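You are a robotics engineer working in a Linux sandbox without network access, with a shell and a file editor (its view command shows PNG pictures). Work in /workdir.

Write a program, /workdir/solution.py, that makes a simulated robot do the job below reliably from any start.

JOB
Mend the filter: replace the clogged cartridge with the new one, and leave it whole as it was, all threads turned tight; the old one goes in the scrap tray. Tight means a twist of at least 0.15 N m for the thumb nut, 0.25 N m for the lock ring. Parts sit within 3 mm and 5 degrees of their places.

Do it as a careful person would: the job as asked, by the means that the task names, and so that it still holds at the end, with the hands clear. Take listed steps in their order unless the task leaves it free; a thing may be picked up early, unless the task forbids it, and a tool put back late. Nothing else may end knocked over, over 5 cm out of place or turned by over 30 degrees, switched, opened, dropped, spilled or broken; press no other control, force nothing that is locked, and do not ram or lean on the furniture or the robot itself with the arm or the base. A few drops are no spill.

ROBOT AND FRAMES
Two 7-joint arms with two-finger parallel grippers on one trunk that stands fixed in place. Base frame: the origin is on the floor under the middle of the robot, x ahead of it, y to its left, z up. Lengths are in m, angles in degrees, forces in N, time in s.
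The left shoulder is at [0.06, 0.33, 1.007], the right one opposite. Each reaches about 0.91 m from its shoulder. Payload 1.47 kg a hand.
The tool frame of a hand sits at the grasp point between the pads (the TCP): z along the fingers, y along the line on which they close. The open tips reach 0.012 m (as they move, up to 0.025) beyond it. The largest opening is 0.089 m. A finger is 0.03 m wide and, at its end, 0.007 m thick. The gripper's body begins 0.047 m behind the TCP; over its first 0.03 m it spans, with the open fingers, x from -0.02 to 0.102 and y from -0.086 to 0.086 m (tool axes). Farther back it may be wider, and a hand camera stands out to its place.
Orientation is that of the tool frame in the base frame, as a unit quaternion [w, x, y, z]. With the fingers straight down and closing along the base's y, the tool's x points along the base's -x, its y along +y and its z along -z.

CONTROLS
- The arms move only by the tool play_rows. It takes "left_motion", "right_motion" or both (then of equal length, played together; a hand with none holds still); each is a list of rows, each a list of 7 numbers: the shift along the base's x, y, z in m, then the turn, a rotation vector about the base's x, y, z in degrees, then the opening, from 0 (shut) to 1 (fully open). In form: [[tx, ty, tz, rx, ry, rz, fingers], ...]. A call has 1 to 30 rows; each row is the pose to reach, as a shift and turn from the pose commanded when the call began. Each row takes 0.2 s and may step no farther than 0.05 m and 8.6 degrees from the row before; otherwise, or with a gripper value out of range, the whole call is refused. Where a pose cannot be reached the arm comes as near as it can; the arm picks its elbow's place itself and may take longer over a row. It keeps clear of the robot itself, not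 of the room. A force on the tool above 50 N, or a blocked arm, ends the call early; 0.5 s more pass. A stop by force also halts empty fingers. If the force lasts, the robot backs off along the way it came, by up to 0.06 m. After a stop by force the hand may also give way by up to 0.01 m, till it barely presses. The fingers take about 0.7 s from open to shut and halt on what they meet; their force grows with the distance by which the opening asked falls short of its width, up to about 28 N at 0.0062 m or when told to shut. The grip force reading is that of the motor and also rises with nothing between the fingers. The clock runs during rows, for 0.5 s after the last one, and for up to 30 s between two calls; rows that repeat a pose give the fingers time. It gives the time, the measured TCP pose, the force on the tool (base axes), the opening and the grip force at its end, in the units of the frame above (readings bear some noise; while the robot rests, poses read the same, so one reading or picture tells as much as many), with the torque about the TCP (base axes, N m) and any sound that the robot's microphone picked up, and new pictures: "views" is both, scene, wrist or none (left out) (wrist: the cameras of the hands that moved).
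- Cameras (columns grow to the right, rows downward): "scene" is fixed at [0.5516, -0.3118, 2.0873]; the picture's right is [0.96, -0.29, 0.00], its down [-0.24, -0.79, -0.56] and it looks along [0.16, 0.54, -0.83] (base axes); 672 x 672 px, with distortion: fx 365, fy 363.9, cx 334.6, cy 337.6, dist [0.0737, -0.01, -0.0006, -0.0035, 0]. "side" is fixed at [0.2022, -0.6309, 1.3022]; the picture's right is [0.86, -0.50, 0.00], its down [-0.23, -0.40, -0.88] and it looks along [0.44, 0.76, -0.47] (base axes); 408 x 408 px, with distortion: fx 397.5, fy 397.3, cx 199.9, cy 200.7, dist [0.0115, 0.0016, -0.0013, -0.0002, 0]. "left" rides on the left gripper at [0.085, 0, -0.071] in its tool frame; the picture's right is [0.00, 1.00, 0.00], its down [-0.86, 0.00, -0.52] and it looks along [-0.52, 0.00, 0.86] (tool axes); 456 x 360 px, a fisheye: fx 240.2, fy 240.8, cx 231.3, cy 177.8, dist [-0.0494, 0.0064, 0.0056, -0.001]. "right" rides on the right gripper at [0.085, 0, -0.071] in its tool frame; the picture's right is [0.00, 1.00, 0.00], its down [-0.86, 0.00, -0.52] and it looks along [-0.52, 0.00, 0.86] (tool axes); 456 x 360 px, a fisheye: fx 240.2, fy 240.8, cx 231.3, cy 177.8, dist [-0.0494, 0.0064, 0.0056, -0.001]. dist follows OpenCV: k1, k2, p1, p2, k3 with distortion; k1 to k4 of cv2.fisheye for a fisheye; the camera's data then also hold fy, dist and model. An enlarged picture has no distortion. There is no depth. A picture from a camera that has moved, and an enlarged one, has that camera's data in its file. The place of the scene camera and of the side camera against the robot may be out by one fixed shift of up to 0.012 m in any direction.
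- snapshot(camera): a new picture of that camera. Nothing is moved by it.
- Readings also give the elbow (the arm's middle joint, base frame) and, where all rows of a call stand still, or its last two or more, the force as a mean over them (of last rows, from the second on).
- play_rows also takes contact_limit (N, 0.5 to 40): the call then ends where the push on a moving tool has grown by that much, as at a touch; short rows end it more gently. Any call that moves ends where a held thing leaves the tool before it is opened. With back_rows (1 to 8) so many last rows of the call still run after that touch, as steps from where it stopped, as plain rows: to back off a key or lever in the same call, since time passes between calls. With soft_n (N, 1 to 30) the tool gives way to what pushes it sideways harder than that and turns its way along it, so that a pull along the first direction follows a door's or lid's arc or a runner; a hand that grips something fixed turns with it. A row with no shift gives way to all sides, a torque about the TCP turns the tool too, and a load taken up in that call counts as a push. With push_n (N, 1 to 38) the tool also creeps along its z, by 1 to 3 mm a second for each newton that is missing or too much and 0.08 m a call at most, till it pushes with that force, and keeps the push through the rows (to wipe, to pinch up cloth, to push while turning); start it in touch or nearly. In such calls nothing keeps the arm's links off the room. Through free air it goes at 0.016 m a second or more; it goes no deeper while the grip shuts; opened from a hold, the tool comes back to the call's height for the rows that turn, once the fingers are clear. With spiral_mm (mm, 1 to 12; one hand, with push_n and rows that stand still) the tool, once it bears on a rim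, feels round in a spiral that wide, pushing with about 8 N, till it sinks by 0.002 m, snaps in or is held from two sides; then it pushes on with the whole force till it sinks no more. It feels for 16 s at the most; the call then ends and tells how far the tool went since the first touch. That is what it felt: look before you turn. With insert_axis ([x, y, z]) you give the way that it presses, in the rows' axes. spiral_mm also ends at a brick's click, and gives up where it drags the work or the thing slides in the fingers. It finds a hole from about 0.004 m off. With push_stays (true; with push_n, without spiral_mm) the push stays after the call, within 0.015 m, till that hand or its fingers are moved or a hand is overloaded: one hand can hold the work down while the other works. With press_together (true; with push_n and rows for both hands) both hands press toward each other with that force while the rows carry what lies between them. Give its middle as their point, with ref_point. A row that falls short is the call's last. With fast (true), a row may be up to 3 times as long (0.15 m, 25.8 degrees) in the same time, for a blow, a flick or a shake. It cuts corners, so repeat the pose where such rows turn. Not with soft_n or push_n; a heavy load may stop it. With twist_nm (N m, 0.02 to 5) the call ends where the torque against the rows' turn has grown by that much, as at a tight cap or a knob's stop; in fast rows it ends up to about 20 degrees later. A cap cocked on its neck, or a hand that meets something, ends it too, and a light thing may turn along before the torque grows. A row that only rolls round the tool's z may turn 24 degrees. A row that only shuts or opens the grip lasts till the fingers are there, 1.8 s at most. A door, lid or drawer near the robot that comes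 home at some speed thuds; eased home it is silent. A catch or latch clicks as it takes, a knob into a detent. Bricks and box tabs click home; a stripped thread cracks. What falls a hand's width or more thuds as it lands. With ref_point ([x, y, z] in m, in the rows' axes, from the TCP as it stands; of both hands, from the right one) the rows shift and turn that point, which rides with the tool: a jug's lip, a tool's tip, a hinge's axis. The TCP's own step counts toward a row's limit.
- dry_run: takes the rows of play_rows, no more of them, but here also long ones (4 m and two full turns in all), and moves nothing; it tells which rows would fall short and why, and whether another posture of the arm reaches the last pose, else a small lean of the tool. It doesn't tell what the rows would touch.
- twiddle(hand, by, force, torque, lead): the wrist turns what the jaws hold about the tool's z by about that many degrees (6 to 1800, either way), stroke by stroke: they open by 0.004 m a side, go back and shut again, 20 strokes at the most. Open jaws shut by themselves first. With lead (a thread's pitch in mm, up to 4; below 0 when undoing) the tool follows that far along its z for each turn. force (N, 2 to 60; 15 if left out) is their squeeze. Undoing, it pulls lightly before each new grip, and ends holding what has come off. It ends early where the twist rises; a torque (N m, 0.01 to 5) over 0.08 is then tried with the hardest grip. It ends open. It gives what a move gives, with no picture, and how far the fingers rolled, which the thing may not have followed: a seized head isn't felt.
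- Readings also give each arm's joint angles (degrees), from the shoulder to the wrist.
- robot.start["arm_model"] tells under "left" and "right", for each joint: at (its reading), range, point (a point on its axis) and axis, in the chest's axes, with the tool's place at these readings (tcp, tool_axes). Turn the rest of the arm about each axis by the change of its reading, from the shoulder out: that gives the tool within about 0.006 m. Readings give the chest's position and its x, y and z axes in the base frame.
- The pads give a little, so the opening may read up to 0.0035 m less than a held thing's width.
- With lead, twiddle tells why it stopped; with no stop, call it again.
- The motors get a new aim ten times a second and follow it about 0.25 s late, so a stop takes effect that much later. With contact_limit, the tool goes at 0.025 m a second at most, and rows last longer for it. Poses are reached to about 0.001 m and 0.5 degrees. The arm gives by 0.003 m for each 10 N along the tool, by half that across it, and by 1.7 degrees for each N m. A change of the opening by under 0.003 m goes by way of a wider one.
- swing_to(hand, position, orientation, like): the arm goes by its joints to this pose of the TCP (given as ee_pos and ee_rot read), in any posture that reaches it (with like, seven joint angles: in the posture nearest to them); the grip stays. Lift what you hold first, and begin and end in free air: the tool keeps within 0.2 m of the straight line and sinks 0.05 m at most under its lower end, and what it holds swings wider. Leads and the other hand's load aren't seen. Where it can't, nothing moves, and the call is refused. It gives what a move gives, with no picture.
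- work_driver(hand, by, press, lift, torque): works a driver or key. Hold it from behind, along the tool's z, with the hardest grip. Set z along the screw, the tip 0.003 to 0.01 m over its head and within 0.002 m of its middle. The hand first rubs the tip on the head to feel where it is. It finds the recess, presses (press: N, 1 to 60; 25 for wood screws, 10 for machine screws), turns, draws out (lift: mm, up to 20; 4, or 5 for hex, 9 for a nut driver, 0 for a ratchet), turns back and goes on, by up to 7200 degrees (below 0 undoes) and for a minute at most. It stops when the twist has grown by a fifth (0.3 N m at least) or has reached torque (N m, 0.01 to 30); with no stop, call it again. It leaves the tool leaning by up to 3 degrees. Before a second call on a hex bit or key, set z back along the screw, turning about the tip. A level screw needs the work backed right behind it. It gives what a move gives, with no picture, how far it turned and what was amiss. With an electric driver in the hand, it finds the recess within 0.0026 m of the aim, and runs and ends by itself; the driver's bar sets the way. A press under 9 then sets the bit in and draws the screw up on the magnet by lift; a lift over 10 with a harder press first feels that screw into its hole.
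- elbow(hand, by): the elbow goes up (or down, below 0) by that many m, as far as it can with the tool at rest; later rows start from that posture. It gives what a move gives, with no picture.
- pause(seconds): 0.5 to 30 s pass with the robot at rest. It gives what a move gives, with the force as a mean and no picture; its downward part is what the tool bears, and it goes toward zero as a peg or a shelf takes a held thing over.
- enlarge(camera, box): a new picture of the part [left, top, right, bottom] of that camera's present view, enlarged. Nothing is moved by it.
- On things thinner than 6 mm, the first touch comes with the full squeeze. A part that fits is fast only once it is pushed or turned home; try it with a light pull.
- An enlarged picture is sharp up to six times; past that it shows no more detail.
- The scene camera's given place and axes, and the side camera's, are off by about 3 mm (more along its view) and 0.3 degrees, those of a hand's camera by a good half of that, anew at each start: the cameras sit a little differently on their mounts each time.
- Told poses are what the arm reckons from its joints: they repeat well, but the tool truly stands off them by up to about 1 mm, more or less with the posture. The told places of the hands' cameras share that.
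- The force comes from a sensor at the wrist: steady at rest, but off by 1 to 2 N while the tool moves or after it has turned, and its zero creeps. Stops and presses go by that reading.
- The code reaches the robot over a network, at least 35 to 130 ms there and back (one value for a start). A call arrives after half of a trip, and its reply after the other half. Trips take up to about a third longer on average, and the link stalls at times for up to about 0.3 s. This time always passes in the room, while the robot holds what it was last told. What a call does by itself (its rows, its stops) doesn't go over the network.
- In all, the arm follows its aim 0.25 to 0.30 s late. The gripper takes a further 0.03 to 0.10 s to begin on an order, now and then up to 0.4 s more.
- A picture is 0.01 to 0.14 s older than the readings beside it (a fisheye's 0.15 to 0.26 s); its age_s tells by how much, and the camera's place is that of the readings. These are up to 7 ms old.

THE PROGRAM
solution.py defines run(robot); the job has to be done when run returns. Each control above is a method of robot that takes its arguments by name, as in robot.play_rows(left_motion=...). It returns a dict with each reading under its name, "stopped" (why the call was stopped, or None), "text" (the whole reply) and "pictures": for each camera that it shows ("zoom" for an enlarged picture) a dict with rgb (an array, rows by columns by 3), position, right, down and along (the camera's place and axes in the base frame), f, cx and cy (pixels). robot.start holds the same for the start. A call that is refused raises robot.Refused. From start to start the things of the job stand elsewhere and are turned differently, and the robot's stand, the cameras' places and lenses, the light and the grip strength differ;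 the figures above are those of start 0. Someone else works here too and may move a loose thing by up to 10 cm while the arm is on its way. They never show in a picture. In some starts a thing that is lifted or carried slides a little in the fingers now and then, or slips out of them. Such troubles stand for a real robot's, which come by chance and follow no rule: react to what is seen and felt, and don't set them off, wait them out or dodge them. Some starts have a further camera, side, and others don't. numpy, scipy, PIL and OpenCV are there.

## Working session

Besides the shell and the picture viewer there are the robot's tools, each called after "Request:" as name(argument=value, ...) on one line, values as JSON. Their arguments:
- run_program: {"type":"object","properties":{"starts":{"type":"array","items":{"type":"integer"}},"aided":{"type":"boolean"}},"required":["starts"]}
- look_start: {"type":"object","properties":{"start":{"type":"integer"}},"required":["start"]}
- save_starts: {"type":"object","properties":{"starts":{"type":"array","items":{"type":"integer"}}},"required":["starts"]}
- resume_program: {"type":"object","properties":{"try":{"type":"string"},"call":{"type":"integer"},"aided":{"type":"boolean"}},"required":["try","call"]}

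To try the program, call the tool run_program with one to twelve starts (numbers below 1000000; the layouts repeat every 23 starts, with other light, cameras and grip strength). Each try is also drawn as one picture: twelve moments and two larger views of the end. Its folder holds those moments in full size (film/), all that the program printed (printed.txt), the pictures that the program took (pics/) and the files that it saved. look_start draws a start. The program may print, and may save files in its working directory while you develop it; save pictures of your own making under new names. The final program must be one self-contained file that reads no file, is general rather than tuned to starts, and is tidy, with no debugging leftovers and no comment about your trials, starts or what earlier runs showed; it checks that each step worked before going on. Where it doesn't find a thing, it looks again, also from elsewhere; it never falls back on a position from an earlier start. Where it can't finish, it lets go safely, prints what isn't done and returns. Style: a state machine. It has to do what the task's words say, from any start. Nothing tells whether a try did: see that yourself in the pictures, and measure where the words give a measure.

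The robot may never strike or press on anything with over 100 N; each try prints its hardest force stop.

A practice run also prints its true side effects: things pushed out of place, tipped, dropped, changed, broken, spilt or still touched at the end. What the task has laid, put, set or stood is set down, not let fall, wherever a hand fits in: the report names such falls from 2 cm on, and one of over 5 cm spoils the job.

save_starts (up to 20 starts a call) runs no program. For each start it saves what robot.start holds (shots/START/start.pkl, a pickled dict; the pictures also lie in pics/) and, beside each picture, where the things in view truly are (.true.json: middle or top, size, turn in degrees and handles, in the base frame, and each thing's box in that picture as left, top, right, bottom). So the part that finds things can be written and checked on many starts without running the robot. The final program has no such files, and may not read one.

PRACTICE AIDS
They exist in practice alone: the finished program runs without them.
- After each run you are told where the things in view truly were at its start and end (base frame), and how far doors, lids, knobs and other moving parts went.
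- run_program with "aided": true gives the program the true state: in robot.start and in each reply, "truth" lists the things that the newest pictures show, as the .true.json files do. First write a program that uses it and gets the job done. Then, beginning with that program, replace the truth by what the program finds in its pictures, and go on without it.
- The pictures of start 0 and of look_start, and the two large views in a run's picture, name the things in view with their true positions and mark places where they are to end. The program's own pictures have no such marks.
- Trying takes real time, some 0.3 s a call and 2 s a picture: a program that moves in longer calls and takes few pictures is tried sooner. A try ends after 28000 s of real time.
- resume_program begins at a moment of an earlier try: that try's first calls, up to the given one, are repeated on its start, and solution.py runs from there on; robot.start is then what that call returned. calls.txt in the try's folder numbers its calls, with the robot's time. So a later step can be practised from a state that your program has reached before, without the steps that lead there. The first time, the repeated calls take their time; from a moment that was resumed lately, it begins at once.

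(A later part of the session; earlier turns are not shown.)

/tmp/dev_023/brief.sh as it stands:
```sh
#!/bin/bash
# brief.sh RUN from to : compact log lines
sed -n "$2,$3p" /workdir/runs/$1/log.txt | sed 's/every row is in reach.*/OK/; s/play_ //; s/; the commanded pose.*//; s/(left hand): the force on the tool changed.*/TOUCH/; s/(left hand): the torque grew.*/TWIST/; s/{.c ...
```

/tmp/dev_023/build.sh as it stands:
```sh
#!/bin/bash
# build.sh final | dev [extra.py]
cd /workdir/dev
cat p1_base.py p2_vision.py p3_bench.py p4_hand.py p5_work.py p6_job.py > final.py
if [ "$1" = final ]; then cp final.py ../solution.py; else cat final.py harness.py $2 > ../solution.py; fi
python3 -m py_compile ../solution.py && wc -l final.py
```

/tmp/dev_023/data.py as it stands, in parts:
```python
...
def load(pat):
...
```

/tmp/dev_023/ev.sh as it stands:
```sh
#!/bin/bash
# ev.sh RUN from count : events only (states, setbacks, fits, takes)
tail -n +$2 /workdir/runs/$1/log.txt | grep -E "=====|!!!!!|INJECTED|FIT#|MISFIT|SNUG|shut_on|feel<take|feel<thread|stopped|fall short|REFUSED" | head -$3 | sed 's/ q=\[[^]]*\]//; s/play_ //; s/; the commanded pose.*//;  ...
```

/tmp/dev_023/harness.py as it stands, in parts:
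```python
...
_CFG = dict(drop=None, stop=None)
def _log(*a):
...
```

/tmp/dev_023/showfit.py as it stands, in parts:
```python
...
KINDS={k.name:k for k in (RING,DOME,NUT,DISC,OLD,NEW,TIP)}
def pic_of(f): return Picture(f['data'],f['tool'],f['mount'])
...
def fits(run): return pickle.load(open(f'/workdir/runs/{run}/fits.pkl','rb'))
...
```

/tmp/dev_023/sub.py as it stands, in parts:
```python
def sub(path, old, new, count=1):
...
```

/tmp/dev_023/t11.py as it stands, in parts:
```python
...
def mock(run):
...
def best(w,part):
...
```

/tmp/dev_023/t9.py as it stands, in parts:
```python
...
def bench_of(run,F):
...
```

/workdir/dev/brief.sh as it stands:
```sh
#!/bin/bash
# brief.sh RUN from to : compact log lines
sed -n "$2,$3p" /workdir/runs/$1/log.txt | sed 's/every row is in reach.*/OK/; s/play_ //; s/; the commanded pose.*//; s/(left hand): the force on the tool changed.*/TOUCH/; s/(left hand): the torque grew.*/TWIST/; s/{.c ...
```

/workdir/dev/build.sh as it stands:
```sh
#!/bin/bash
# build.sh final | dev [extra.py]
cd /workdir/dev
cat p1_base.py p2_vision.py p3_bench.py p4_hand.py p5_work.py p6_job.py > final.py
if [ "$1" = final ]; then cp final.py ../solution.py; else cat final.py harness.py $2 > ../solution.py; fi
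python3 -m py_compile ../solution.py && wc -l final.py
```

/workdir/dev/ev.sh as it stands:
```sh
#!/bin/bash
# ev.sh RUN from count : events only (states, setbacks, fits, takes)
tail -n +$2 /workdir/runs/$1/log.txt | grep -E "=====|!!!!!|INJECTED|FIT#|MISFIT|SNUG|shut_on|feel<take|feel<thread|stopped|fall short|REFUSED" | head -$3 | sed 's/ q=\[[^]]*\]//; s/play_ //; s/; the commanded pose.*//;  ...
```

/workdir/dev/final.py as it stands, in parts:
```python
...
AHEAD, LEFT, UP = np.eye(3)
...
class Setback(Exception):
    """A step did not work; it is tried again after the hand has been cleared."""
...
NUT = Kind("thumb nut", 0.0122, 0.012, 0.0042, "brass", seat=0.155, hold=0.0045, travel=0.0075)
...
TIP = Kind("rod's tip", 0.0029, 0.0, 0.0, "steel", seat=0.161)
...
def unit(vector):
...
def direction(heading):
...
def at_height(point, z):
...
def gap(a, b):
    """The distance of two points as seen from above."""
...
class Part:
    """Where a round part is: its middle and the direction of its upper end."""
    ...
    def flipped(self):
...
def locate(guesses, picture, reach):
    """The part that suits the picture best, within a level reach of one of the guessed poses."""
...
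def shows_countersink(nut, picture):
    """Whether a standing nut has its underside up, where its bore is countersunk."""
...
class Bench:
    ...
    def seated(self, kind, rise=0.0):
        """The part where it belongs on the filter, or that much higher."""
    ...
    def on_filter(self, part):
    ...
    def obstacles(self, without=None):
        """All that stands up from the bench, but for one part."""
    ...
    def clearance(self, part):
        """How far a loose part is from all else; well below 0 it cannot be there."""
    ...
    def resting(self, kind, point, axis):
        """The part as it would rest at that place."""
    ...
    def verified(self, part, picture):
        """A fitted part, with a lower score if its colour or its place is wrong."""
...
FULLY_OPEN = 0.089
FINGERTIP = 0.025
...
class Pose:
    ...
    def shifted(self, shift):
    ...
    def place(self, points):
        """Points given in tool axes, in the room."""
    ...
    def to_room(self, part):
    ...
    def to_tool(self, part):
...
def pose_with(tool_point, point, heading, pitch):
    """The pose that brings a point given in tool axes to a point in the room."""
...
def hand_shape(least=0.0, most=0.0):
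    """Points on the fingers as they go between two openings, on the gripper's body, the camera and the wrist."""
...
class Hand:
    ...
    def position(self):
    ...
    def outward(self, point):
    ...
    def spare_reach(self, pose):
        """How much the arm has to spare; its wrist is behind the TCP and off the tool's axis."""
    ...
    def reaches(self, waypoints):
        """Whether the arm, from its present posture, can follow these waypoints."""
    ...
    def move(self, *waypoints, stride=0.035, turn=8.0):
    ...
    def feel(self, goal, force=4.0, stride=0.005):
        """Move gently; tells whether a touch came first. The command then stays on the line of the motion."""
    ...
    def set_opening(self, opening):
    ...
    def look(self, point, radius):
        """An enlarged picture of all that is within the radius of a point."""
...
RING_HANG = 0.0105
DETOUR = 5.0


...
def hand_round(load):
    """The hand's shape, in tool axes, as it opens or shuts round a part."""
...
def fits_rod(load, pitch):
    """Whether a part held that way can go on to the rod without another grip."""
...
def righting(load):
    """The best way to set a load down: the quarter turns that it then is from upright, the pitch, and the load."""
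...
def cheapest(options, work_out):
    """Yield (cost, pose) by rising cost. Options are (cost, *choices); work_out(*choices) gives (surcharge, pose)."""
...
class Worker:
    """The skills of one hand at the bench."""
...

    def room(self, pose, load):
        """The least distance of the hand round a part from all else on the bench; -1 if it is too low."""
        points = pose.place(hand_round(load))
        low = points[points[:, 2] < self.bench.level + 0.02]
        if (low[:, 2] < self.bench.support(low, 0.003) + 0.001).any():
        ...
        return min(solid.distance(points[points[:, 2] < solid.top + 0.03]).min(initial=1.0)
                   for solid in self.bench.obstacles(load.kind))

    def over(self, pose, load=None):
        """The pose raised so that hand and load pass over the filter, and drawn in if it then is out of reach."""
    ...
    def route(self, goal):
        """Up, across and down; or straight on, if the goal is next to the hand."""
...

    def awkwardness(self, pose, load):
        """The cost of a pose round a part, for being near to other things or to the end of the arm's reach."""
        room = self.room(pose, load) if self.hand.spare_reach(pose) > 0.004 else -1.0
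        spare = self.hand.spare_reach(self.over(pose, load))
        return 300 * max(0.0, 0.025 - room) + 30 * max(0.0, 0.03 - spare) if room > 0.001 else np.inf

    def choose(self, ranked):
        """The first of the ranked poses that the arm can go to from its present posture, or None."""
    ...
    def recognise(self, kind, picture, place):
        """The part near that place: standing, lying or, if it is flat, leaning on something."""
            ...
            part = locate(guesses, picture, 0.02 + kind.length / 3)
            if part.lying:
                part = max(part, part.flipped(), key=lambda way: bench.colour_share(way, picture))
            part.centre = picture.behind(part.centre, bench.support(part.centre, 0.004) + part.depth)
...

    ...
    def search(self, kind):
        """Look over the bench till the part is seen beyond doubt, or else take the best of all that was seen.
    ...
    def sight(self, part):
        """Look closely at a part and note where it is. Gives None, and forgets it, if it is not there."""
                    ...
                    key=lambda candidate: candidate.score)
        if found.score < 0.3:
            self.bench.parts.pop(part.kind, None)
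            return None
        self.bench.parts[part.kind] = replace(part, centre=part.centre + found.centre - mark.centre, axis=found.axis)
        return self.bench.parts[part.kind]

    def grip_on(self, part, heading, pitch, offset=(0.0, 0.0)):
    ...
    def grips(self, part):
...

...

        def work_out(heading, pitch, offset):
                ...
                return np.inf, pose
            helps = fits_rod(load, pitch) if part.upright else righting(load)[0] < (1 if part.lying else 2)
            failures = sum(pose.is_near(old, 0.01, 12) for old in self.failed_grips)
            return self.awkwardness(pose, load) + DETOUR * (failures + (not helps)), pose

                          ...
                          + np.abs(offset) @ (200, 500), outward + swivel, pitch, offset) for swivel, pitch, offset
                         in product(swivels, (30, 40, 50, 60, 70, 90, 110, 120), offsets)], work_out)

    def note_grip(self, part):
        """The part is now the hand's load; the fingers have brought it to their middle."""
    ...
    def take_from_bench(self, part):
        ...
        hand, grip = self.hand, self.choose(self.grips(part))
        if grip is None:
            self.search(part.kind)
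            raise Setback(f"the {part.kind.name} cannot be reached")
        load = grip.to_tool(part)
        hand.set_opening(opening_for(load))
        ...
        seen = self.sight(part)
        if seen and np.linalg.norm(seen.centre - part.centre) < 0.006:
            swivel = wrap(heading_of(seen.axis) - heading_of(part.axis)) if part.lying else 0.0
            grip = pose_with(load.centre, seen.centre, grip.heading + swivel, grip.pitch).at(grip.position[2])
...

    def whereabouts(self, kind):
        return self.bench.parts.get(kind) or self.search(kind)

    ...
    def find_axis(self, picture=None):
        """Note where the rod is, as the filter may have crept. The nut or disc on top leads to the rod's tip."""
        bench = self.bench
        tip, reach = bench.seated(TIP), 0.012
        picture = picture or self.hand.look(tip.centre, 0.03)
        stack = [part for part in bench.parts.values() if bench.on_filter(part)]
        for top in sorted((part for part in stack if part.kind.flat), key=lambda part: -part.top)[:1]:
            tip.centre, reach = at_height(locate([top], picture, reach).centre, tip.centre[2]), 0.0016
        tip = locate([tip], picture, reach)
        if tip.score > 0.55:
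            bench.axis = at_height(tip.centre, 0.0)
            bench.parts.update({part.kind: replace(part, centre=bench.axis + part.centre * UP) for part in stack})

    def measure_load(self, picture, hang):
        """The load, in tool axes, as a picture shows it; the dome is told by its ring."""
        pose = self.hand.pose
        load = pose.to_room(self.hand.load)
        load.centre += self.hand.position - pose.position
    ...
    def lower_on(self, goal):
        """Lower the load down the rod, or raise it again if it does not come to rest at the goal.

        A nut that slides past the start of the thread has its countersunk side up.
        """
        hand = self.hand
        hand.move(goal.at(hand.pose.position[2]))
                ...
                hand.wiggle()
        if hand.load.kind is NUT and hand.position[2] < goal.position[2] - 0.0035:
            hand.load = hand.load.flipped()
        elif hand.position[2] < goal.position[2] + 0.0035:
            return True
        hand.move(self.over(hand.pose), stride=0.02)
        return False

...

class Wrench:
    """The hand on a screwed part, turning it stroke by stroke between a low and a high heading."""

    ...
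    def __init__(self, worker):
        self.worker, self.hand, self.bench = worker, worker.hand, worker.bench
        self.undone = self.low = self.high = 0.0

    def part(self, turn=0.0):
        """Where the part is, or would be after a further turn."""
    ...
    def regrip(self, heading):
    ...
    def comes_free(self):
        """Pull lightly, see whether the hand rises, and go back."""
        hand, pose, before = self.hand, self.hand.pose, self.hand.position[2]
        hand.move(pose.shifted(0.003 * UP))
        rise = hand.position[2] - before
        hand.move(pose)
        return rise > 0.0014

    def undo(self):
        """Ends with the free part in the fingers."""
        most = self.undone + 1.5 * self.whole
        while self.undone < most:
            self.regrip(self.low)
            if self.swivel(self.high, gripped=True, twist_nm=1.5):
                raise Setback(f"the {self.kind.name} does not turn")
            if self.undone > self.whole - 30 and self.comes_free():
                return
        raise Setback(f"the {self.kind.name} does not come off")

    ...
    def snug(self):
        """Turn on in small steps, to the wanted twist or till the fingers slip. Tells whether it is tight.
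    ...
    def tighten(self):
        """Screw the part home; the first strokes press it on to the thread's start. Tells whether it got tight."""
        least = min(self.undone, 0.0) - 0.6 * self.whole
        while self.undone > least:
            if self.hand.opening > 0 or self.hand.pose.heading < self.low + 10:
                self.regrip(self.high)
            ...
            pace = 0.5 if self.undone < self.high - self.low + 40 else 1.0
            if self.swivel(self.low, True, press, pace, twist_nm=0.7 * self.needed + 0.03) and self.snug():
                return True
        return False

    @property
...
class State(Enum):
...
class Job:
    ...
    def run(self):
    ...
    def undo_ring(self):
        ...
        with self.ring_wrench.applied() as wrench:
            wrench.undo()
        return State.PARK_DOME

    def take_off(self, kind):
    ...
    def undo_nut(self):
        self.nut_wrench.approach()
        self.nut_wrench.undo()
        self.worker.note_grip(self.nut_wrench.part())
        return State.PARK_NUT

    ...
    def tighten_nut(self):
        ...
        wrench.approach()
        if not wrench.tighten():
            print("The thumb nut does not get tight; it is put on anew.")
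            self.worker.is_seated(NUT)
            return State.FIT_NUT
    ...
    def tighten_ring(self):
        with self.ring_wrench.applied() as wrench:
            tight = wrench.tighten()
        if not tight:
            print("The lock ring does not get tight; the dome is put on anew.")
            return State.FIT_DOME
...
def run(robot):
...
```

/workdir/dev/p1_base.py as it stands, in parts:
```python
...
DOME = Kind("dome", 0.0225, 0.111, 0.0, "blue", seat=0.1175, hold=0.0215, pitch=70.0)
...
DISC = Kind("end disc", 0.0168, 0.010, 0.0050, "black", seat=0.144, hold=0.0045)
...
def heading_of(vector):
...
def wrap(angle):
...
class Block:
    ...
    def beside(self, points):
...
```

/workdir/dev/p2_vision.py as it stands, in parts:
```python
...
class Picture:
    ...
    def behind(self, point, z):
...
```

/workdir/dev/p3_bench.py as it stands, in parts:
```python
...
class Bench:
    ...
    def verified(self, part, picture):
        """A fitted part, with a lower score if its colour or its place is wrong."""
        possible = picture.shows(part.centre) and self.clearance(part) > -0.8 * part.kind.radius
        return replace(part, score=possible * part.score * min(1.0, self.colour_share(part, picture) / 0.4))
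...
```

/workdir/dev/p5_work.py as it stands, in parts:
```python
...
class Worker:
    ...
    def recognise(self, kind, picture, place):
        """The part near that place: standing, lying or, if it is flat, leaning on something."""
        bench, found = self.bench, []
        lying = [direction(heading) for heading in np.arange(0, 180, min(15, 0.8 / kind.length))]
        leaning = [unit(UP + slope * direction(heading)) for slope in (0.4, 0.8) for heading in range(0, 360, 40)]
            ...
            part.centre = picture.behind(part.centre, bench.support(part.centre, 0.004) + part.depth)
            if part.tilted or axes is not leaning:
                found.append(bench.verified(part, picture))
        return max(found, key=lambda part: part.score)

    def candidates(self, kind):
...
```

```bash
cd /workdir; cat > /tmp/e2.py <<'E'
from sub import sub
sub('p5_work.py','''        if found.score < 0.3:
            self.bench.parts.pop(part.kind, None)
            return None
        self.bench.parts[part.kind] = replace(part, centre=part.centre + found.centre - mark.centre, axis=found.axis)
        return self.bench.parts[part.kind]
''','''        part = Part(part.kind, part.centre + found.centre - mark.centre, found.axis, found.score)
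        self.bench.parts.pop(part.kind, None)
        if self.bench.verified(part, picture).score < 0.3:
            return None
        if part.kind is NUT and not part.tilted:
            part.axis = -UP if shows_countersink(part, picture) else UP
        self.bench.parts[part.kind] = part
        return part
''')
sub('p5_work.py','''    def room(self, pose, load):
        """The least distance of the hand round a part from all else on the bench; -1 if it is too low."""
        points = pose.place(hand_round(load))
''','''    def room(self, points, kind):
        """The least distance of points on the hand from all on the bench but one part; -1 if they are too low."""
''')
sub('p5_work.py','''for solid in self.bench.obstacles(load.kind))''','''for solid in self.bench.obstacles(kind))''')
sub('p5_work.py','''    def awkwardness(self, pose, load):
        """The cost of a pose round a part, for being near to other things or to the end of the arm's reach."""
        room = self.room(pose, load) if self.hand.spare_reach(pose) > 0.004 else -1.0
''','''    def awkwardness(self, pose, load, shut=False):
        """The cost of a pose at a part, for being near to other things or to the end of the arm's reach."""
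        if self.hand.spare_reach(pose) < 0.004:
            return np.inf
        room = self.room(pose.place(hand_shape() if shut else hand_round(load)), load.kind)
''')
sub('p5_work.py','''        if part.lying:
            swivels = {''','''        if part.tilted:
            swivels = {''')
sub('p5_work.py','''            helps = fits_rod(load, pitch) if part.upright else righting(load)[0] < (1 if part.lying else 2)
''','''            helps = fits_rod(load, pitch) if part.upright and not part.tilted else righting(load)[0] < 2 - part.tilted
''')
sub('p5_work.py','''in product(swivels, (30, 40, 50, 60, 70, 90, 110, 120), offsets)], work_out)''','''in product(swivels, PITCHES, offsets)], work_out)''')
sub('p5_work.py','''DETOUR = 5.0
''','''PITCHES = (30, 40, 50, 60, 70, 90, 110, 120)
DETOUR = 5.0
''')
sub('p5_work.py','''        if grip is None:
            self.search(part.kind)
            raise Setback(f"the {part.kind.name} cannot be reached")
''','''        if grip is None:
            return self.rake(part)
''')
sub('p5_work.py','''        if seen and np.linalg.norm(seen.centre - part.centre) < 0.006:
''','''        if seen and np.linalg.norm(seen.centre - part.centre) < 0.006 and seen.axis @ part.axis > 0:
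''')
sub('p5_work.py','''    def whereabouts(self, kind):''','''    def rake(self, part):
        """Draw a part that cannot be gripped toward the open, with the shut fingertips on its top."""
        hand, bench = self.hand, self.bench

        def openness(shift):
            return sum(min(bench.clearance(replace(part, centre=part.centre + share * shift)), 0.03)
                       for share in (0.3, 0.6, 1.0)) - 0.2 * gap(part.centre + shift, hand.shoulder)

        def work_out(heading, pitch):
            edge = np.array([0.015 * np.sign(pitch - 90), 0.0, FINGERTIP])
            pose = pose_with(edge, at_height(part.centre + 0.3 * part.kind.radius * unit(way), part.top), heading, pitch)
            return sum(self.awkwardness(end, pose.to_tool(part), shut=True) for end in (pose, pose.shifted(way))), pose

        way = max((0.022 * direction(heading) for heading in range(0, 360, 15)), key=openness)
        pose = self.choose(cheapest([(abs(swivel) / 150, hand.outward(part.centre) + swivel, pitch)
                                     for swivel, pitch in product(range(-135, 136, 15), PITCHES)], work_out))
        if pose is None:
            self.search(part.kind)
            raise Setback(f"the {part.kind.name} cannot be reached")
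        hand.set_opening(FULLY_OPEN)
        hand.move(*self.route(self.over(pose)))
        seen = self.sight(part)
        if seen and gap(seen.centre, part.centre) < 0.003:
            hand.set_opening(0.0)
            hand.move(pose.shifted(0.025 * UP))
            if hand.feel(pose.shifted(-0.006 * UP), force=3.0, stride=0.003):
                hand.move(hand.pose.shifted(-0.001 * UP), hand.pose.shifted(way - 0.001 * UP), stride=0.003)
            hand.move(self.over(hand.pose), stride=0.02)
            hand.set_opening(FULLY_OPEN)
            self.sight(bench.resting(part.kind, part.centre + way / 2, part.axis))

    def whereabouts(self, kind):''')
sub('p5_work.py','''        """Note where the rod is, as the filter may have crept. The nut or disc on top leads to the rod's tip."""
        bench = self.bench
        tip, reach = bench.seated(TIP), 0.012
        picture = picture or self.hand.look(tip.centre, 0.03)
        stack = [part for part in bench.parts.values() if bench.on_filter(part)]
        for top in sorted((part for part in stack if part.kind.flat), key=lambda part: -part.top)[:1]:
            tip.centre, reach = at_height(locate([top], picture, reach).centre, tip.centre[2]), 0.0016
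        tip = locate([tip], picture, reach)
        if tip.score > 0.55:
            bench.axis = at_height(tip.centre, 0.0)
            bench.parts.update({part.kind: replace(part, centre=bench.axis + part.centre * UP) for part in stack})
''','''        """Note where the rod is, as the filter may have crept.

        The nut or disc on top leads to the rod's tip, and stands in for it if that is hidden.
        """
        bench, tip = self.bench, self.bench.seated(TIP)
        picture = picture or self.hand.look(tip.centre, 0.03)
        stack = [part for part in bench.parts.values() if bench.on_filter(part)]
        top = max((part for part in stack if part.kind.flat), key=lambda part: part.top, default=tip)
        mark = locate([top], picture, 0.012)
        if top.top < tip.top + 0.002:
            tip = locate([replace(tip, centre=at_height(mark.centre, tip.top))], picture, 0.0016)
            mark = tip if tip.score > 0.55 and gap(tip.centre, mark.centre) < 0.003 else mark
        if mark.score > 0.55:
            bench.axis = at_height(mark.centre, 0.0)
            bench.parts.update({part.kind: replace(part, centre=bench.axis + part.centre * UP) for part in stack})
''')
sub('p5_work.py','''        """Lower the load down the rod, or raise it again if it does not come to rest at the goal.

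        A nut that slides past the start of the thread has its countersunk side up.
        """
''','''        """Lower the load down the rod, or raise it again if it does not come to rest at the goal."""
''')
sub('p5_work.py','''        if hand.load.kind is NUT and hand.position[2] < goal.position[2] - 0.0035:
            hand.load = hand.load.flipped()
        elif hand.position[2] < goal.position[2] + 0.0035:
            return True
''','''        if abs(hand.position[2] - goal.position[2]) < 0.0035:
            return True
''')
# --- wrench
sub('p6_job.py','''        self.undone = self.low = self.high = 0.0
''','''        self.undone = self.low = self.high = 0.0
        self.is_tight = True
''')
sub('p6_job.py','''        """Pull lightly, see whether the hand rises, and go back."""
        hand, pose, before = self.hand, self.hand.pose, self.hand.position[2]
        hand.move(pose.shifted(0.003 * UP))
        rise = hand.position[2] - before
        hand.move(pose)
        return rise > 0.0014

    def undo(self):
        """Ends with the free part in the fingers."""
        most = self.undone + 1.5 * self.whole
        while self.undone < most:
            self.regrip(self.low)
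            if self.swivel(self.high, gripped=True, twist_nm=1.5):
                raise Setback(f"the {self.kind.name} does not turn")
            if self.undone > self.whole - 30 and self.comes_free():
                return
''','''        """Pull lightly, and go back unless the hand rises."""
        hand, pose, before = self.hand, self.hand.pose, self.hand.position[2]
        hand.move(pose.shifted(PULL * UP))
        if hand.position[2] > before + 0.45 * PULL:
            return True
        hand.move(pose)
        return False

    def undo(self):
        """Ends with the free part in the fingers, and gives its place. Only a tight part is turned with force."""
        most = self.undone + 1.5 * self.whole
        while self.undone < most:
            self.regrip(self.low)
            self.is_tight = self.swivel(self.high, gripped=True, twist_nm=1.5 if self.is_tight else self.needed)
            if self.is_tight:
                raise Setback(f"the {self.kind.name} does not turn")
            if self.undone > self.whole - 30 and self.comes_free():
                return self.bench.seated(self.kind, self.kind.travel + PULL)
''')
sub('p6_job.py','''        """Screw the part home; the first strokes press it on to the thread's start. Tells whether it got tight."""
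        least = min(self.undone, 0.0) - 0.6 * self.whole
        while self.undone > least:
''','''        """Screw the part home; the first strokes press it on to the thread's start."""
        least, self.is_tight = min(self.undone, 0.0) - 0.6 * self.whole, False
        while self.undone > least and not self.is_tight:
''')
sub('p6_job.py','''            if self.swivel(self.low, True, press, pace, twist_nm=0.7 * self.needed + 0.03) and self.snug():
                return True
        return False
''','''            self.is_tight = self.swivel(self.low, True, press, pace, twist_nm=0.7 * self.needed + 0.03) and self.snug()
''')
sub('p6_job.py','''class Wrench:''','''PULL = 0.003


class Wrench:''')
sub('p6_job.py','''            wrench.undo()
        return State.PARK_DOME''','''            wrench.undo()
            self.hand.move(wrench.pose(wrench.high))
        return State.PARK_DOME''')
sub('p6_job.py','''        self.nut_wrench.undo()
        self.worker.note_grip(self.nut_wrench.part())
''','''        self.worker.note_grip(self.nut_wrench.undo())
''')
sub('p6_job.py','''        if not wrench.tighten():
''','''        wrench.tighten()
        if not wrench.is_tight:
''')
sub('p6_job.py','''            tight = wrench.tighten()
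        if not tight:
''','''            wrench.tighten()
        if not wrench.is_tight:
''')
E
PYTHONPATH=dev python3 /tmp/e2.py && dev/build.sh final && awk 'length>120' dev/final.py; time python3 dev/t9.py '023_*'
```

```text
1787 final.py
            pose = pose_with(edge, at_height(part.centre + 0.3 * part.kind.radius * unit(way), part.top), heading, pitch)
TRUE
  dome 0.38/4mmL[80#56] 0.4/4mmL[80#59] 0.42/4mmL[80#55] 0.43/2mm[75#12] 0.43/3mm[76#47] 0.43/4mmL[80#73] 0.45/4mmL 0.46/4mmL 0.48/3mmL 0.51/2mm 
  thumb nut 0.62/3mm 0.62/3mm 0.63/1mm 0.73/2mm 0.73/1mm 0.74/5mm 0.75/2mm 0.77/2mmL 0.78/0mm 0.79/5mm 0.82/4mm 0.84/2mmL 
  end disc 0.0/42mm[75#66] 0.02/44mm[75#36] 0.07/38mmL[83#37] 0.1/23mm[82#38] 0.12/25mm[82#89] 0.19/14mm[82#68] 0.42/60mm[82#43] 0.54/0mm 0.56/4mm 0.56/3mm 0.62/1mm 0.63/3mm 0.63/3mm 0.63/1mm 0.64/1mm 0.64/1mm 0.64/6mm[82#33] 0.67/2mm 0.67/5mm 0.69/5mm 0.7/4mm 0.72/0mm 
  clogged cartridge 0.17/31mmL[72#35] 0.21/31mm[78#27] 0.26/30mm[78#53] 0.38/15mmL[72#34] 0.39/28mmL[78#26] 0.4/3mmL[81#20] 0.42/5mmL[81#21] 0.43/4mmL[78#32] 0.43/4mmL[78#88] 0.43/5mmL[81#27] 0.43/6mmL[81#32] 0.45/3mmL 0.47/9mmL[72#28] 0.5/9mmL[72#29] 0.51/7mmL[78#22] 0.51/28mmL[78#52] 0.52/4mmL 0.53/2mmL 0.53/7mmL[78#93] 0.54/7mmL[78#119] 0.67/8mmL[72#40] 0.9/2mmL 
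  new cartridge 0.42/4mmL[74#41] 0.45/4mmL 0.5/7mmL[74#46] 0.6/1mm 0.63/4mm 0.64/2mm 0.65/3mm 0.65/2mm 0.67/1mm 0.69/1mm 0.69/1mm 0.71/3mm 0.72/5mm 0.73/1mm 0.74/2mmL 0.78/2mm 0.89/1mmL 0.93/2mmL 0.93/2mmL 
FALSE
  dome 0.02L 0.03L 0.11 0.23L 0.24L 0.34L[80#75] (9)
  thumb nut  (10)
  end disc 0.01 0.01 0.01 0.01 0.02 0.03 0.05 0.06 0.06 0.08 0.08 0.09 0.11 0.13 0.13 0.13 0.14 0.15 0.16 0.17L 0.25 0.26L[83#77] 0.27L[77#39] 0.27L[82#39] 0.28L[75#61] 0.29[83#138] 0.32L[75#54] 0.36L[82#74] 0.43L[83#24] 0.44[80#29] 0.44[82#42] 0.44[82#73] 0.47[83#41] 0.48L[83#124] (83)
  clogged cartridge 0.02L 0.02L 0.03L 0.03L 0.07 0.08 0.15L 0.15 0.15 0.16 0.16L 0.17L 0.17 0.18 0.18L 0.18L 0.19L 0.19L 0.21L 0.23 0.28L[72#31] 0.28L[78#36] 0.29L[78#30] 0.31L[78#56] 0.32L[72#39] 0.32L[78#31] 0.36L[78#29] 0.37L[78#57] (38)
  new cartridge 0.02L 0.02L 0.2L 0.21L 0.23L 0.23L 0.25L 0.26L[74#44] 0.27L[74#39] 0.32L[72#46] (19)
real	3m56.974s
user	7m27.833s
sys	0m12.205s
```

```bash
cd /workdir; cat > dev/t18.py <<'E'
# flat parts: the three families side by side
import sys,glob; sys.path.insert(0,'/workdir/dev')
import showfit as S
from t9 import *
def one(run):
    F=fits(run); B=bench_of(run,F); w=Worker(None); w.bench=B; out=[]; seen=set()
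    got=[]; v=B.verified
    def spy(p,pic): r=v(p,pic); got.append(r); return r
    B.verified=spy
    for i,f in enumerate(F):
        kind=KINDS[f['guesses'][0][0]]
        if len(f['guesses'])<5 or not kind.flat: continue
        pic=pic_of(f); place=pic.behind(f['guesses'][0][1],B.level); t=f['truth'].get(kind.name); c=np.array(t['centre'])
        key=(kind.name,*np.round(place[:2]/0.01))
        if key in seen or gap(c,pic.behind(place,c[2]))>0.025: continue
        seen.add(key); got.clear(); w.recognise(kind,pic,place)
        out.append(f"{run[-2:]}#{i} {kind.name[-4:]} true tilt {t['tilt']} z {c[2]}: "+' | '.join(f"{p.score:.2f} t{np.degrees(np.arccos(p.axis[2])):.0f} e{1000*gap(p.centre,c):.0f}" for p in got))
    return out
if __name__=='__main__':
    print(*sum(Pool(2).map(one,[x.split('/')[-1] for a in sys.argv[1:] for x in sorted(glob.glob('/workdir/runs/'+a))]),[]),sep='\n')
E
python3 dev/t18.py '023_*' '019_*'
```

```text
72#58  nut true tilt 0 z 0.755: 0.75 t0 e1 | 0.34 t92 e7 | 0.82 t19 e2
72#60  nut true tilt 0 z 0.755: 0.75 t0 e2 | 0.33 t87 e8 | 0.80 t19 e2
73#21 disc true tilt 0 z 0.754: 0.72 t0 e0 | 0.02 t89 e19 | 0.71 t22 e2
74#15  nut true tilt 180 z 0.746: 0.62 t0 e3 | 0.51 t95 e5 | 0.56 t22 e3
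74#21 disc true tilt 0 z 0.754: 0.63 t0 e3 | 0.33 t89 e12 | 0.61 t18 e2
74#69  nut true tilt 180 z 0.755: 0.69 t0 e2 | 0.38 t91 e6 | 0.79 t22 e3
74#77  nut true tilt 180 z 0.755: 0.70 t0 e2 | 0.37 t92 e7 | 0.74 t22 e3
74#87  nut true tilt 180 z 0.755: 0.62 t0 e3 | 0.43 t95 e6 | 0.56 t15 e1
75#29 disc true tilt 22 z 0.76: 0.52 t0 e3 | 0.00 t88 e22 | 0.67 t25 e2
75#35 disc true tilt 22 z 0.76: 0.34 t0 e3 | 0.51 t84 e3 | 0.63 t23 e3
75#41 disc true tilt 22 z 0.76: 0.45 t0 e4 | 0.00 t86 e19 | 0.54 t23 e1
75#52 disc true tilt 0 z 0.754: 0.58 t0 e2 | 0.41 t81 e4 | 0.46 t17 e5
75#58 disc true tilt 0 z 0.754: 0.63 t0 e1 | 0.32 t89 e14 | 0.58 t22 e0
75#75  nut true tilt 0 z 0.755: 0.73 t0 e2 | 0.35 t88 e10 | 0.73 t21 e1
76#18 disc true tilt 0 z 0.754: 0.64 t0 e1 | 0.33 t86 e10 | 0.64 t22 e3
77#35 disc true tilt 0 z 0.754: 0.62 t0 e1 | 0.44 t85 e1 | 0.49 t17 e2
77#40 disc true tilt 180 z 0.766: 0.62 t0 e2 | 0.00 t91 e24 | 0.69 t18 e2
78#141  nut true tilt 0 z 0.755: 0.78 t0 e0 | 0.41 t92 e4 | 0.60 t38 e2
80#15  nut true tilt 90 z 0.761: 0.30 t0 e1 | 0.77 t90 e2 | 0.52 t43 e13
80#30 disc true tilt 0 z 0.754: 0.64 t0 e1 | 0.31 t91 e15 | 0.59 t15 e1
80#37  nut true tilt 180 z 0.755: 0.63 t0 e1 | 0.43 t93 e2 | 0.62 t39 e0
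82#15  nut true tilt 90 z 0.761: 0.37 t0 e4 | 0.84 t90 e2 | 0.44 t39 e5
82#33 disc true tilt 35 z 0.762: 0.46 t0 e1 | 0.34 t90 e17 | 0.64 t40 e5
82#37 disc true tilt 35 z 0.762: 0.31 t0 e4 | 0.34 t88 e16 | 0.56 t36 e4
82#40 disc true tilt 35 z 0.762: 0.44 t0 e3 | 0.06 t89 e23 | 0.62 t38 e2
82#76 disc true tilt 35 z 0.762: 0.36 t0 e5 | 0.36 t89 e13 | 0.56 t38 e3
82#91 disc true tilt 35 z 0.762: 0.31 t0 e5 | 0.30 t89 e11 | 0.56 t36 e3
82#132  nut true tilt 0 z 0.755: 0.75 t0 e2 | 0.35 t88 e10 | 0.63 t22 e1
83#15  nut true tilt 180 z 0.755: 0.73 t0 e1 | 0.48 t86 e2 | 0.65 t22 e0
83#21 disc true tilt 180 z 0.766: 0.65 t0 e1 | 0.05 t90 e25 | 0.67 t18 e2
83#29 disc true tilt 180 z 0.766: 0.54 t0 e0 | 0.00 t91 e18 | 0.49 t20 e2
83#92 disc true tilt 180 z 0.766: 0.64 t0 e2 | 0.05 t90 e25 | 0.70 t15 e1
83#123 disc true tilt 180 z 0.766: 0.65 t0 e1 | 0.02 t90 e26 | 0.65 t19 e1
60#19 disc true tilt 0 z 0.754: 0.61 t0 e1 | 0.43 t80 e2 | 0.49 t16 e2
60#35  nut true tilt 90 z 0.761: 0.38 t0 e7 | 0.84 t90 e1 | 0.43 t24 e4
60#40  nut true tilt 0 z 0.755: 0.76 t0 e1 | 0.00 t91 e18 | 0.77 t21 e1
61#13  nut true tilt 0 z 0.767: 0.72 t0 e2 | 0.38 t90 e12 | 0.72 t19 e2
61#31 disc true tilt 0 z 0.754: 0.64 t0 e1 | 0.45 t92 e1 | 0.60 t22 e2
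61#38  nut true tilt 0 z 0.755: 0.76 t0 e1 | 0.32 t91 e9 | 0.80 t19 e1
61#41  nut true tilt 180 z 0.755: 0.74 t0 e1 | 0.00 t89 e22 | 0.84 t18 e2
61#55  nut true tilt 90 z 0.773: 0.35 t0 e5 | 0.87 t90 e2 | 0.08 t22 e20
61#60  nut true tilt 0 z 0.755: 0.75 t0 e2 | 0.41 t91 e5 | 0.73 t40 e3
62#114 disc true tilt 0 z 0.754: 0.59 t0 e3 | 0.36 t95 e4 | 0.48 t17 e4
64#13  nut true tilt 0 z 0.755: 0.74 t0 e0 | 0.47 t83 e3 | 0.78 t21 e0
64#27 disc true tilt 0 z 0.754: 0.70 t0 e1 | 0.09 t93 e21 | 0.71 t21 e1
64#34  nut true tilt 0 z 0.755: 0.74 t0 e1 | 0.46 t84 e3 | 0.74 t22 e1
65#13  nut true tilt 0 z 0.755: 0.80 t0 e1 | 0.36 t90 e11 | 0.77 t20 e1
65#31  nut true tilt 0 z 0.755: 0.81 t0 e1 | 0.38 t90 e3
66#15 disc true tilt 149 z 0.762: 0.52 t0 e6 | 0.33 t90 e11 | 0.67 t26 e3
66#17 disc true tilt 149 z 0.762: 0.44 t0 e5 | 0.38 t91 e5 | 0.71 t26 e3
66#23 disc true tilt 149 z 0.762: 0.31 t0 e10 | 0.23 t91 e18 | 0.61 t32 e3
66#50 disc true tilt 180 z 0.754: 0.68 t0 e4 | 0.36 t89 e14 | 0.66 t15 e3
67#13  nut true tilt 0 z 0.759: 0.80 t0 e1 | 0.36 t88 e7 | 0.69 t21 e2
67#19  nut true tilt 0 z 0.759: 0.82 t0 e1 | 0.00 t89 e20 | 0.69 t21 e0
67#21  nut true tilt 0 z 0.759: 0.79 t0 e1 | 0.37 t87 e7 | 0.70 t21 e2
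67#28  nut true tilt 0 z 0.759: 0.79 t0 e1 | 0.00 t91 e25
68#13  nut true tilt 90 z 0.761: 0.37 t0 e3 | 0.71 t90 e0 | 0.41 t22 e3
69#106 disc true tilt 41 z 0.775: 0.05 t0 e28 | 0.03 t89 e21 | 0.63 t41 e1
69#110 disc true tilt 41 z 0.775: 0.32 t0 e6 | 0.55 t91 e6 | 0.59 t37 e1
69#116 disc true tilt 41 z 0.775: 0.45 t0 e3 | 0.03 t90 e30 | 0.71 t38 e1
69#174 disc true tilt 41 z 0.775: 0.45 t0 e3 | 0.06 t89 e28 | 0.72 t38 e1
69#179 disc true tilt 41 z 0.775: 0.00 t0 e30 | 0.03 t88 e29 | 0.66 t40 e1
70#21  nut true tilt 180 z 0.746: 0.61 t0 e3 | 0.51 t98 e2
70#36 disc true tilt 0 z 0.754: 0.64 t0 e0 | 0.37 t89 e14 | 0.73 t17 e1
70#48  nut true tilt 180 z 0.755: 0.70 t0 e3 | 0.40 t89 e1 | 0.53 t18 e4
70#51  nut true tilt 180 z 0.767: 0.74 t0 e2 | 0.40 t87 e16 | 0.52 t38 e2
71#13  nut true tilt 0 z 0.755: 0.76 t0 e4 | 0.47 t98 e4 | 0.51 t15 e4
```

```bash
cd /workdir; cat > /tmp/e3.py <<'E'
from sub import sub
sub('p5_work.py','''        """The part near that place: standing, lying or, if it is flat, leaning on something."""
        bench, found = self.bench, []
''','''        """The part near that place: standing, lying or, if it is flat and that fits much better, leaning."""
        bench, found = self.bench, []
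''')
sub('p5_work.py','''            if part.tilted or axes is not leaning:
                found.append(bench.verified(part, picture))
        return max(found, key=lambda part: part.score)
''','''            found.append((0.85 * part.tilted if axes is leaning else 1.0, bench.verified(part, picture)))
        return max(found, key=lambda pair: pair[0] * pair[1].score)[1]
''')
sub('p5_work.py','''        if part.kind is NUT and not part.tilted:
            part.axis = -UP if shows_countersink(part, picture) else UP
''','''        if not part.tilted:
            part.axis = -UP if part.kind is NUT and shows_countersink(part, picture) else UP
''')
sub('p5_work.py','seen.axis @ part.axis > 0:','seen.axis @ part.axis > 0.9:')
sub('p3_bench.py','> -0.8 * part.kind.radius','> -0.9 * part.kind.radius')
sub('p5_work.py','''            pose = pose_with(edge, at_height(part.centre + 0.3 * part.kind.radius * unit(way), part.top), heading, pitch)
''','''            pose = pose_with(edge, at_height(part.centre + 0.2 * way, part.top), heading, pitch)
''')
E
PYTHONPATH=dev python3 /tmp/e3.py && dev/build.sh final && cat > dev/t19.py <<'E'
# coverage near the filter with raking
import sys; sys.path.insert(0,'/workdir/dev')
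import showfit as S
from t11 import *
class Got(Exception): pass
def try_rake(w,part):
    def choose(ranked):
        r=next(ranked,None); raise Got(r,sys._getframe(1).f_locals['way'])
    w.choose=choose
    try: w.rake(part)
    except Got as g: return g.args
def solve(w,B,part):
    for n in range(3):
        if best(w,part)[0]: return n
        r,way=try_rake(w,part)
        if r is None: return None
        part=B.resting(part.kind,part.centre+way,part.axis)
def opened(run):
    w,B=mock(run); B.parts[DOME]=B.resting(DOME,np.array([.4,.7,0]),UP); return w,B
def one(a):
    run,kind,lying=a; kind=KINDS[kind]; w,B=opened(run); rng=np.random.default_rng(1); out=[]
    while len(out)<20:
        p=B.axis+rng.uniform(.03,.085)*direction(rng.uniform(0,360))
        part=B.resting(kind,p,direction(rng.uniform(0,360)) if lying else UP)
        if B.clearance(part)<0 or -0.003<B.plate.beside(p)<kind.radius or -0.003<B.mat.beside(p)<kind.radius: continue
        r=solve(w,B,part)
        out.append(r if r is not None else f"{kind.name[-4:]}{lying} r={1000*gap(p,B.axis):.0f} bearing={wrap(heading_of(p-B.axis)-w.hand.outward(B.axis)):.0f} clear={1000*B.clearance(part):.0f} plate={1000*B.plate.beside(p):.0f} far={gap(p,w.hand.shoulder):.2f}")
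    return out
if __name__=='__main__':
    w,B=opened('023_start83'); part=Part(DISC,np.array([.646,.16,.766]),UP); print(try_rake(w,part),solve(w,B,part))
    R=sum(Pool(2).map(one,[(r,k,0) for r in ('019_start62','019_start67','023_start83') for k in ('thumb nut','end disc')]),[])
    print(len(R),Counter(r for r in R if not isinstance(r,str))); print(*[r for r in R if isinstance(r,str)],sep='\n')
E
python3 dev/t19.py
```

```text
1786 final.py
((np.float64(6.154647876949975), Pose(position=array([0.62760228, 0.15915201, 0.79649038]), heading=np.float64(-1.1775702337277174), pitch=30)), array([-0.02125037, -0.00569402,  0.        ])) 1
120 Counter({0: 95, 1: 7, 2: 2})
 nut0 r=64 bearing=-33 clear=11 plate=-19 far=0.64
 nut0 r=45 bearing=-1 clear=4 plate=-14 far=0.63
disc0 r=64 bearing=-33 clear=6 plate=-19 far=0.64
disc0 r=52 bearing=-1 clear=6 plate=-8 far=0.64
 nut0 r=60 bearing=14 clear=14 plate=-16 far=0.72
 nut0 r=48 bearing=-72 clear=7 plate=-16 far=0.68
 nut0 r=57 bearing=-3 clear=15 plate=-7 far=0.72
 nut0 r=55 bearing=27 clear=0 plate=-29 far=0.71
 nut0 r=45 bearing=7 clear=4 plate=-22 far=0.71
 nut0 r=62 bearing=13 clear=16 plate=-14 far=0.72
 nut0 r=75 bearing=-37 clear=34 plate=20 far=0.72
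disc0 r=60 bearing=14 clear=9 plate=-16 far=0.72
disc0 r=48 bearing=-72 clear=2 plate=-16 far=0.68
disc0 r=57 bearing=-3 clear=11 plate=-7 far=0.72
disc0 r=62 bearing=13 clear=11 plate=-14 far=0.72
 nut0 r=45 bearing=14 clear=4 plate=-10 far=0.66
```

```bash
cd /workdir; grep -n -E "===== fit_d|!!!!!" runs/023_start80/log.txt; n=$(grep -n "===== fit_disc" runs/023_start80/log.txt | head -1 | cut -d: -f1); dev/ev.sh 023_start80 $n 12; n=$(grep -n "no way" runs/023_start80/log.txt | head -1 | cut -d: -f1); W=230 dev/brief.sh 023_start80 $((n-36)) $((n+10)) q | awk 'NR<14 || NR>32'
```

```text
162:!!!!! park_nut Setback the thumb nut slipped out
255:===== fit_disc t 416.2 call 213
264:!!!!! fit_disc Setback the fingers missed the end disc
269:===== fit_disc t 433.9 call 224
318:!!!!! fit_nut Setback the thumb nut slipped out
470:===== fit_dome t 748.0 call 392
485:!!!!! fit_dome Setback the dome slipped out
497:===== fit_dome t 785.2 call 416
588:!!!!! fit_dome Setback no way was found to set the dome down
599:===== fit_dome t 958.1 call 492
===== fit_disc t 416.2 call 213
FIT#28 end disc c=[0.6007 0.0804 0.754 ] tilt=0 hd=0 score=0.62 true=[0.6,0.08,0.754] tilt 0
219 feel<take p=[0.6007,0.0805,0.7749] h=-25.1 a=90.0 w=0.0498
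220 set_opening<shut_on p=[0.6005,0.0805,0.7748] h=-25.1 a=90.0 w=0.0
!!!!! fit_disc Setback the fingers missed the end disc
===== fit_disc t 433.9 call 224
FIT#29 end disc c=[0.6396 0.3799 0.754 ] tilt=0 hd=0 score=0.38 true=[0.653,0.073,0.754] tilt 0
FIT#30 end disc c=[0.6531 0.0724 0.754 ] tilt=0 hd=0 score=0.64 true=[0.653,0.073,0.754] tilt 0
FIT#31 end disc c=[0.6541 0.0736 0.754 ] tilt=0 hd=0 score=0.64 true=[0.653,0.073,0.754] tilt 0
235 feel<take p=[0.6536,0.0734,0.7754] h=-23.7 a=90.0 w=0.0502
236 set_opening<shut_on p=[0.6536,0.0734,0.7753] h=-23.7 a=90.0 w=0.0327
FIT#32 end disc c=[0.654  0.0743 0.7538] tilt=0 hd=0 score=0.48 true=[0.653,0.073,0.754] tilt 0
449 set_opening<take_from_bench<pick<thread_on t=911.0 p=[0.4205,0.1795,1.1596] h=-0.1 a=60.0 F=[-0.3,0.3,-1.2] Tz=-0.02 w=0.065 q=[32,-37,-1,128,-17,63,35]
450 move<take_from_bench<pick<thread_on t=917.6 p=[0.8213,0.5689,0.8349] h=164.5 a=120.0 F=[0.0,0.7,-3.3] Tz=-0.16 w=0.065 q=[-14,64,-15,50,42,48,123]
451 enlar look<sight<take_from_bench<pick 
      FIT#77 dome c=[0.8521 0.5605 0.7627] tilt=88 hd=163 score=0.54 moved=1.7 true=[0.848,0.56,0.766] tilt 95 err=[ 4.1  0.5 -3.3] 0.1s
452 move<take_from_bench<pick<thread_on t=918.9 p=[0.8229,0.5692,0.8351] h=162.6 a=119.9 F=[0.3,0.7,-3.4] Tz=-0.17 w=0.065 q=[-15,65,-15,47,41,50,122]
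453 feel<take<take_from_bench<pick t=922.1 p=[0.8238,0.5685,0.7798] h=162.6 a=119.9 F=[0.0,0.3,0.2] Tz=-0.02 w=0.065 q=[-16,71,-13,46,42,46,120]
454 set_opening<shut_on<take<take_from_bench t=923.6 p=[0.8235,0.569,0.78] h=162.6 a=119.9 F=[0.1,0.0,0.3] Tz=0.0 w=0.0452 q=[-16,71,-13,46,42,46,120]
455 feel<lift<thread_on<put_on t=925.2 p=[0.8231,0.5693,0.7948] h=162.6 a=119.9 F=[-0.1,-0.3,-1.0] Tz=0.02 w=0.0452 q=[-15,69,-13,47,42,46,120]
456 move<lift<thread_on<put_on t=928.7 p=[0.8145,0.5668,0.9913] h=162.7 a=119.9 F=[0.0,0.2,-0.6] Tz=-0.01 w=0.0452 q=[-18,60,-16,32,36,68,132]
457 dry_r reaches<choose<park<put_on left hand would fall short: row 3,4,5 (row 3: the arm is stretched; short by 0.087 m and 34.0 degrees; another posture of the arm reaches the last pose)
458 dry_r reaches<choose<park<put_on left hand would fall short: row 3,4 (row 3: the arm is stretched; short by 0.084 m and 33.0 degrees; another posture of the arm reaches the last pose)
459 dry_r reaches<choose<park<put_on left hand would fall short: row 3,4,5 (row 3: the arm is stretched; short by 0.089 m and 36.0 degrees; another posture of the arm reaches the last pose)
460 dry_r reaches<choose<park<put_on left hand would fall short: row 3,4 (row 3: the arm is stretched; short by 0.077 m and 31.0 degrees; another posture of the arm reaches the last pose)
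480 dry_r reaches<choose<park<put_on left hand would fall short: row 3,4,5,6 (row 3: the arm is stretched; short by 0.037 m and 33.0 degrees; another posture of the arm reaches the last pose)
481 dry_r reaches<choose<park<put_on left hand would fall short: row 3,4,5 (row 3: the arm is stretched; short by 0.064 m and 30.0 degrees; another posture of the arm reaches the last pose)
482 move<withdraw<go_aloft<park t=936.6 p=[0.5372,0.4792,1.0296] h=162.7 a=119.9 F=[-0.2,0.1,-0.5] Tz=0.0 w=0.0452 q=[0,-12,-22,128,21,42,127]
483 swing swing<go_aloft<park<put_on t=939.4 p=[0.53,0.1801,1.1209] h=-0.1 a=59.9 F=[-0.8,-0.2,1.5] Tz=0.13 w=0.0452 q=[29,-18,-7,121,-17,50,30]
!!!!! fit_dome Setback no way was found to set the dome down
484 move<clear_hand<attempt t=940.4 p=[0.5304,0.18,1.1202] h=0.0 a=59.9 F=[-0.6,-0.1,1.3] Tz=0.12 w=0.0452 q=[29,-18,-7,121,-17,50,30]
485 dry_r reaches<choose<park<clear_hand OK
486 move<set_down<park<clear_hand t=946.5 p=[0.6654,0.0662,0.8829] h=-23.7 a=32.2 F=[-0.6,-0.1,0.1] Tz=0.13 w=0.0452 q=[40,34,-22,123,-15,-34,22]
487 feel<set_down<park<clear_hand t=950.9 p=[0.6658,0.0659,0.8339] h=-23.6 a=32.2 F=[0.0,0.1,0.1] Tz=0.01 w=0.0452 q=[40,42,-22,121,-12,-40,21] stopped in row 19 TOUCH
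488 set_opening<release<set_down<park t=951.9 p=[0.6657,0.0659,0.8339] h=-23.6 a=32.2 F=[0.0,-0.1,0.1] Tz=0.01 w=0.0631 q=[40,42,-22,121,-12,-40,21]
489 move<set_down<park<clear_hand t=953.3 p=[0.6656,0.0664,0.89] h=-23.6 a=32.2 F=[0.0,-0.2,-0.2] Tz=0.03 w=0.0631 q=[40,32,-22,123,-15,-33,21]
490 enlar look<sight<set_down<park 
      FIT#78 lock ring c=[0.6712 0.0644 0.7585] tilt=0 hd=0 score=0.39 moved=9.8 true=[0.671,0.065,0.758] tilt 0 err=[ 0.2 -0.6  0.5] 0.1s
491 move<withdraw<go_aloft<clear_hand t=956.0 p=[0.5185,0.1302,1.0299] h=-23.6 a=32.2 F=[-0.4,0.3,-0.1] Tz=0.0 w=0.0631 q=[41,-16,-9,154,30,-17,-26]
492 swing swing<go_aloft<clear_hand<attempt t=958.1 p=[0.5301,0.1801,1.12] h=-0.3 a=60.1 F=[0.0,-0.4,1.4] Tz=0.04 w=0.0631 q=[30,-18,-7,121,-17,50,30]
```

```bash
cd /workdir; cat > dev/x4.py <<'E'
import random as _random
def _setup(robot):
    rnd = _random.Random(str(robot.start['left_ee_pos']) + str(robot.start['pictures']['left']['rgb'].sum()))
    todo = {'park_nut', 'park_disc', 'fit_disc', 'fit_nut'}
    lift = Worker.lift
    def dropping(self):
        lift(self); s = _CFG['state']; hand = self.hand
        if s in todo and abs(hand.pose.pitch - 90) < 3:
            todo.discard(s); B = self.bench; kind = hand.load.kind
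            if s == 'park_nut' and rnd.random() < .4: pose = hand.pose
            else:
                out = hand.outward(B.axis)
                for _ in range(500):
                    b = rnd.uniform(-180, 180); r = rnd.uniform(.036, .056)
                    if abs(wrap(b)) < 70: continue
                    poses = [pose_with(hand.load.centre, at_height(B.axis + r * direction(out + b), z), out + h, p) for z in np.arange(.785, .84, .01) for p in (90, 60, 110) for h in range(-120, 121, 30)]
                    pose = next((p for p in poses if self.awkwardness(p, hand.load) < 7 and B.clearance(p.to_room(hand.load)) > .001), None)
                    if pose and hand.reaches(self.route(pose)): break
                hand.move(*self.route(pose))
            _log('      INJECTED DROP', s, pose.position); print('injected', s)
            hand.set_opening(hand.width + .012); _P.pause(seconds=1.0); hand.set_opening(0.0)
    Worker.lift = dropping
_CFG['setup'] = _setup
_CFG['stop'] = 'fit_dome'
E
dev/build.sh dev x4.py
```

```text
1786 final.py
```

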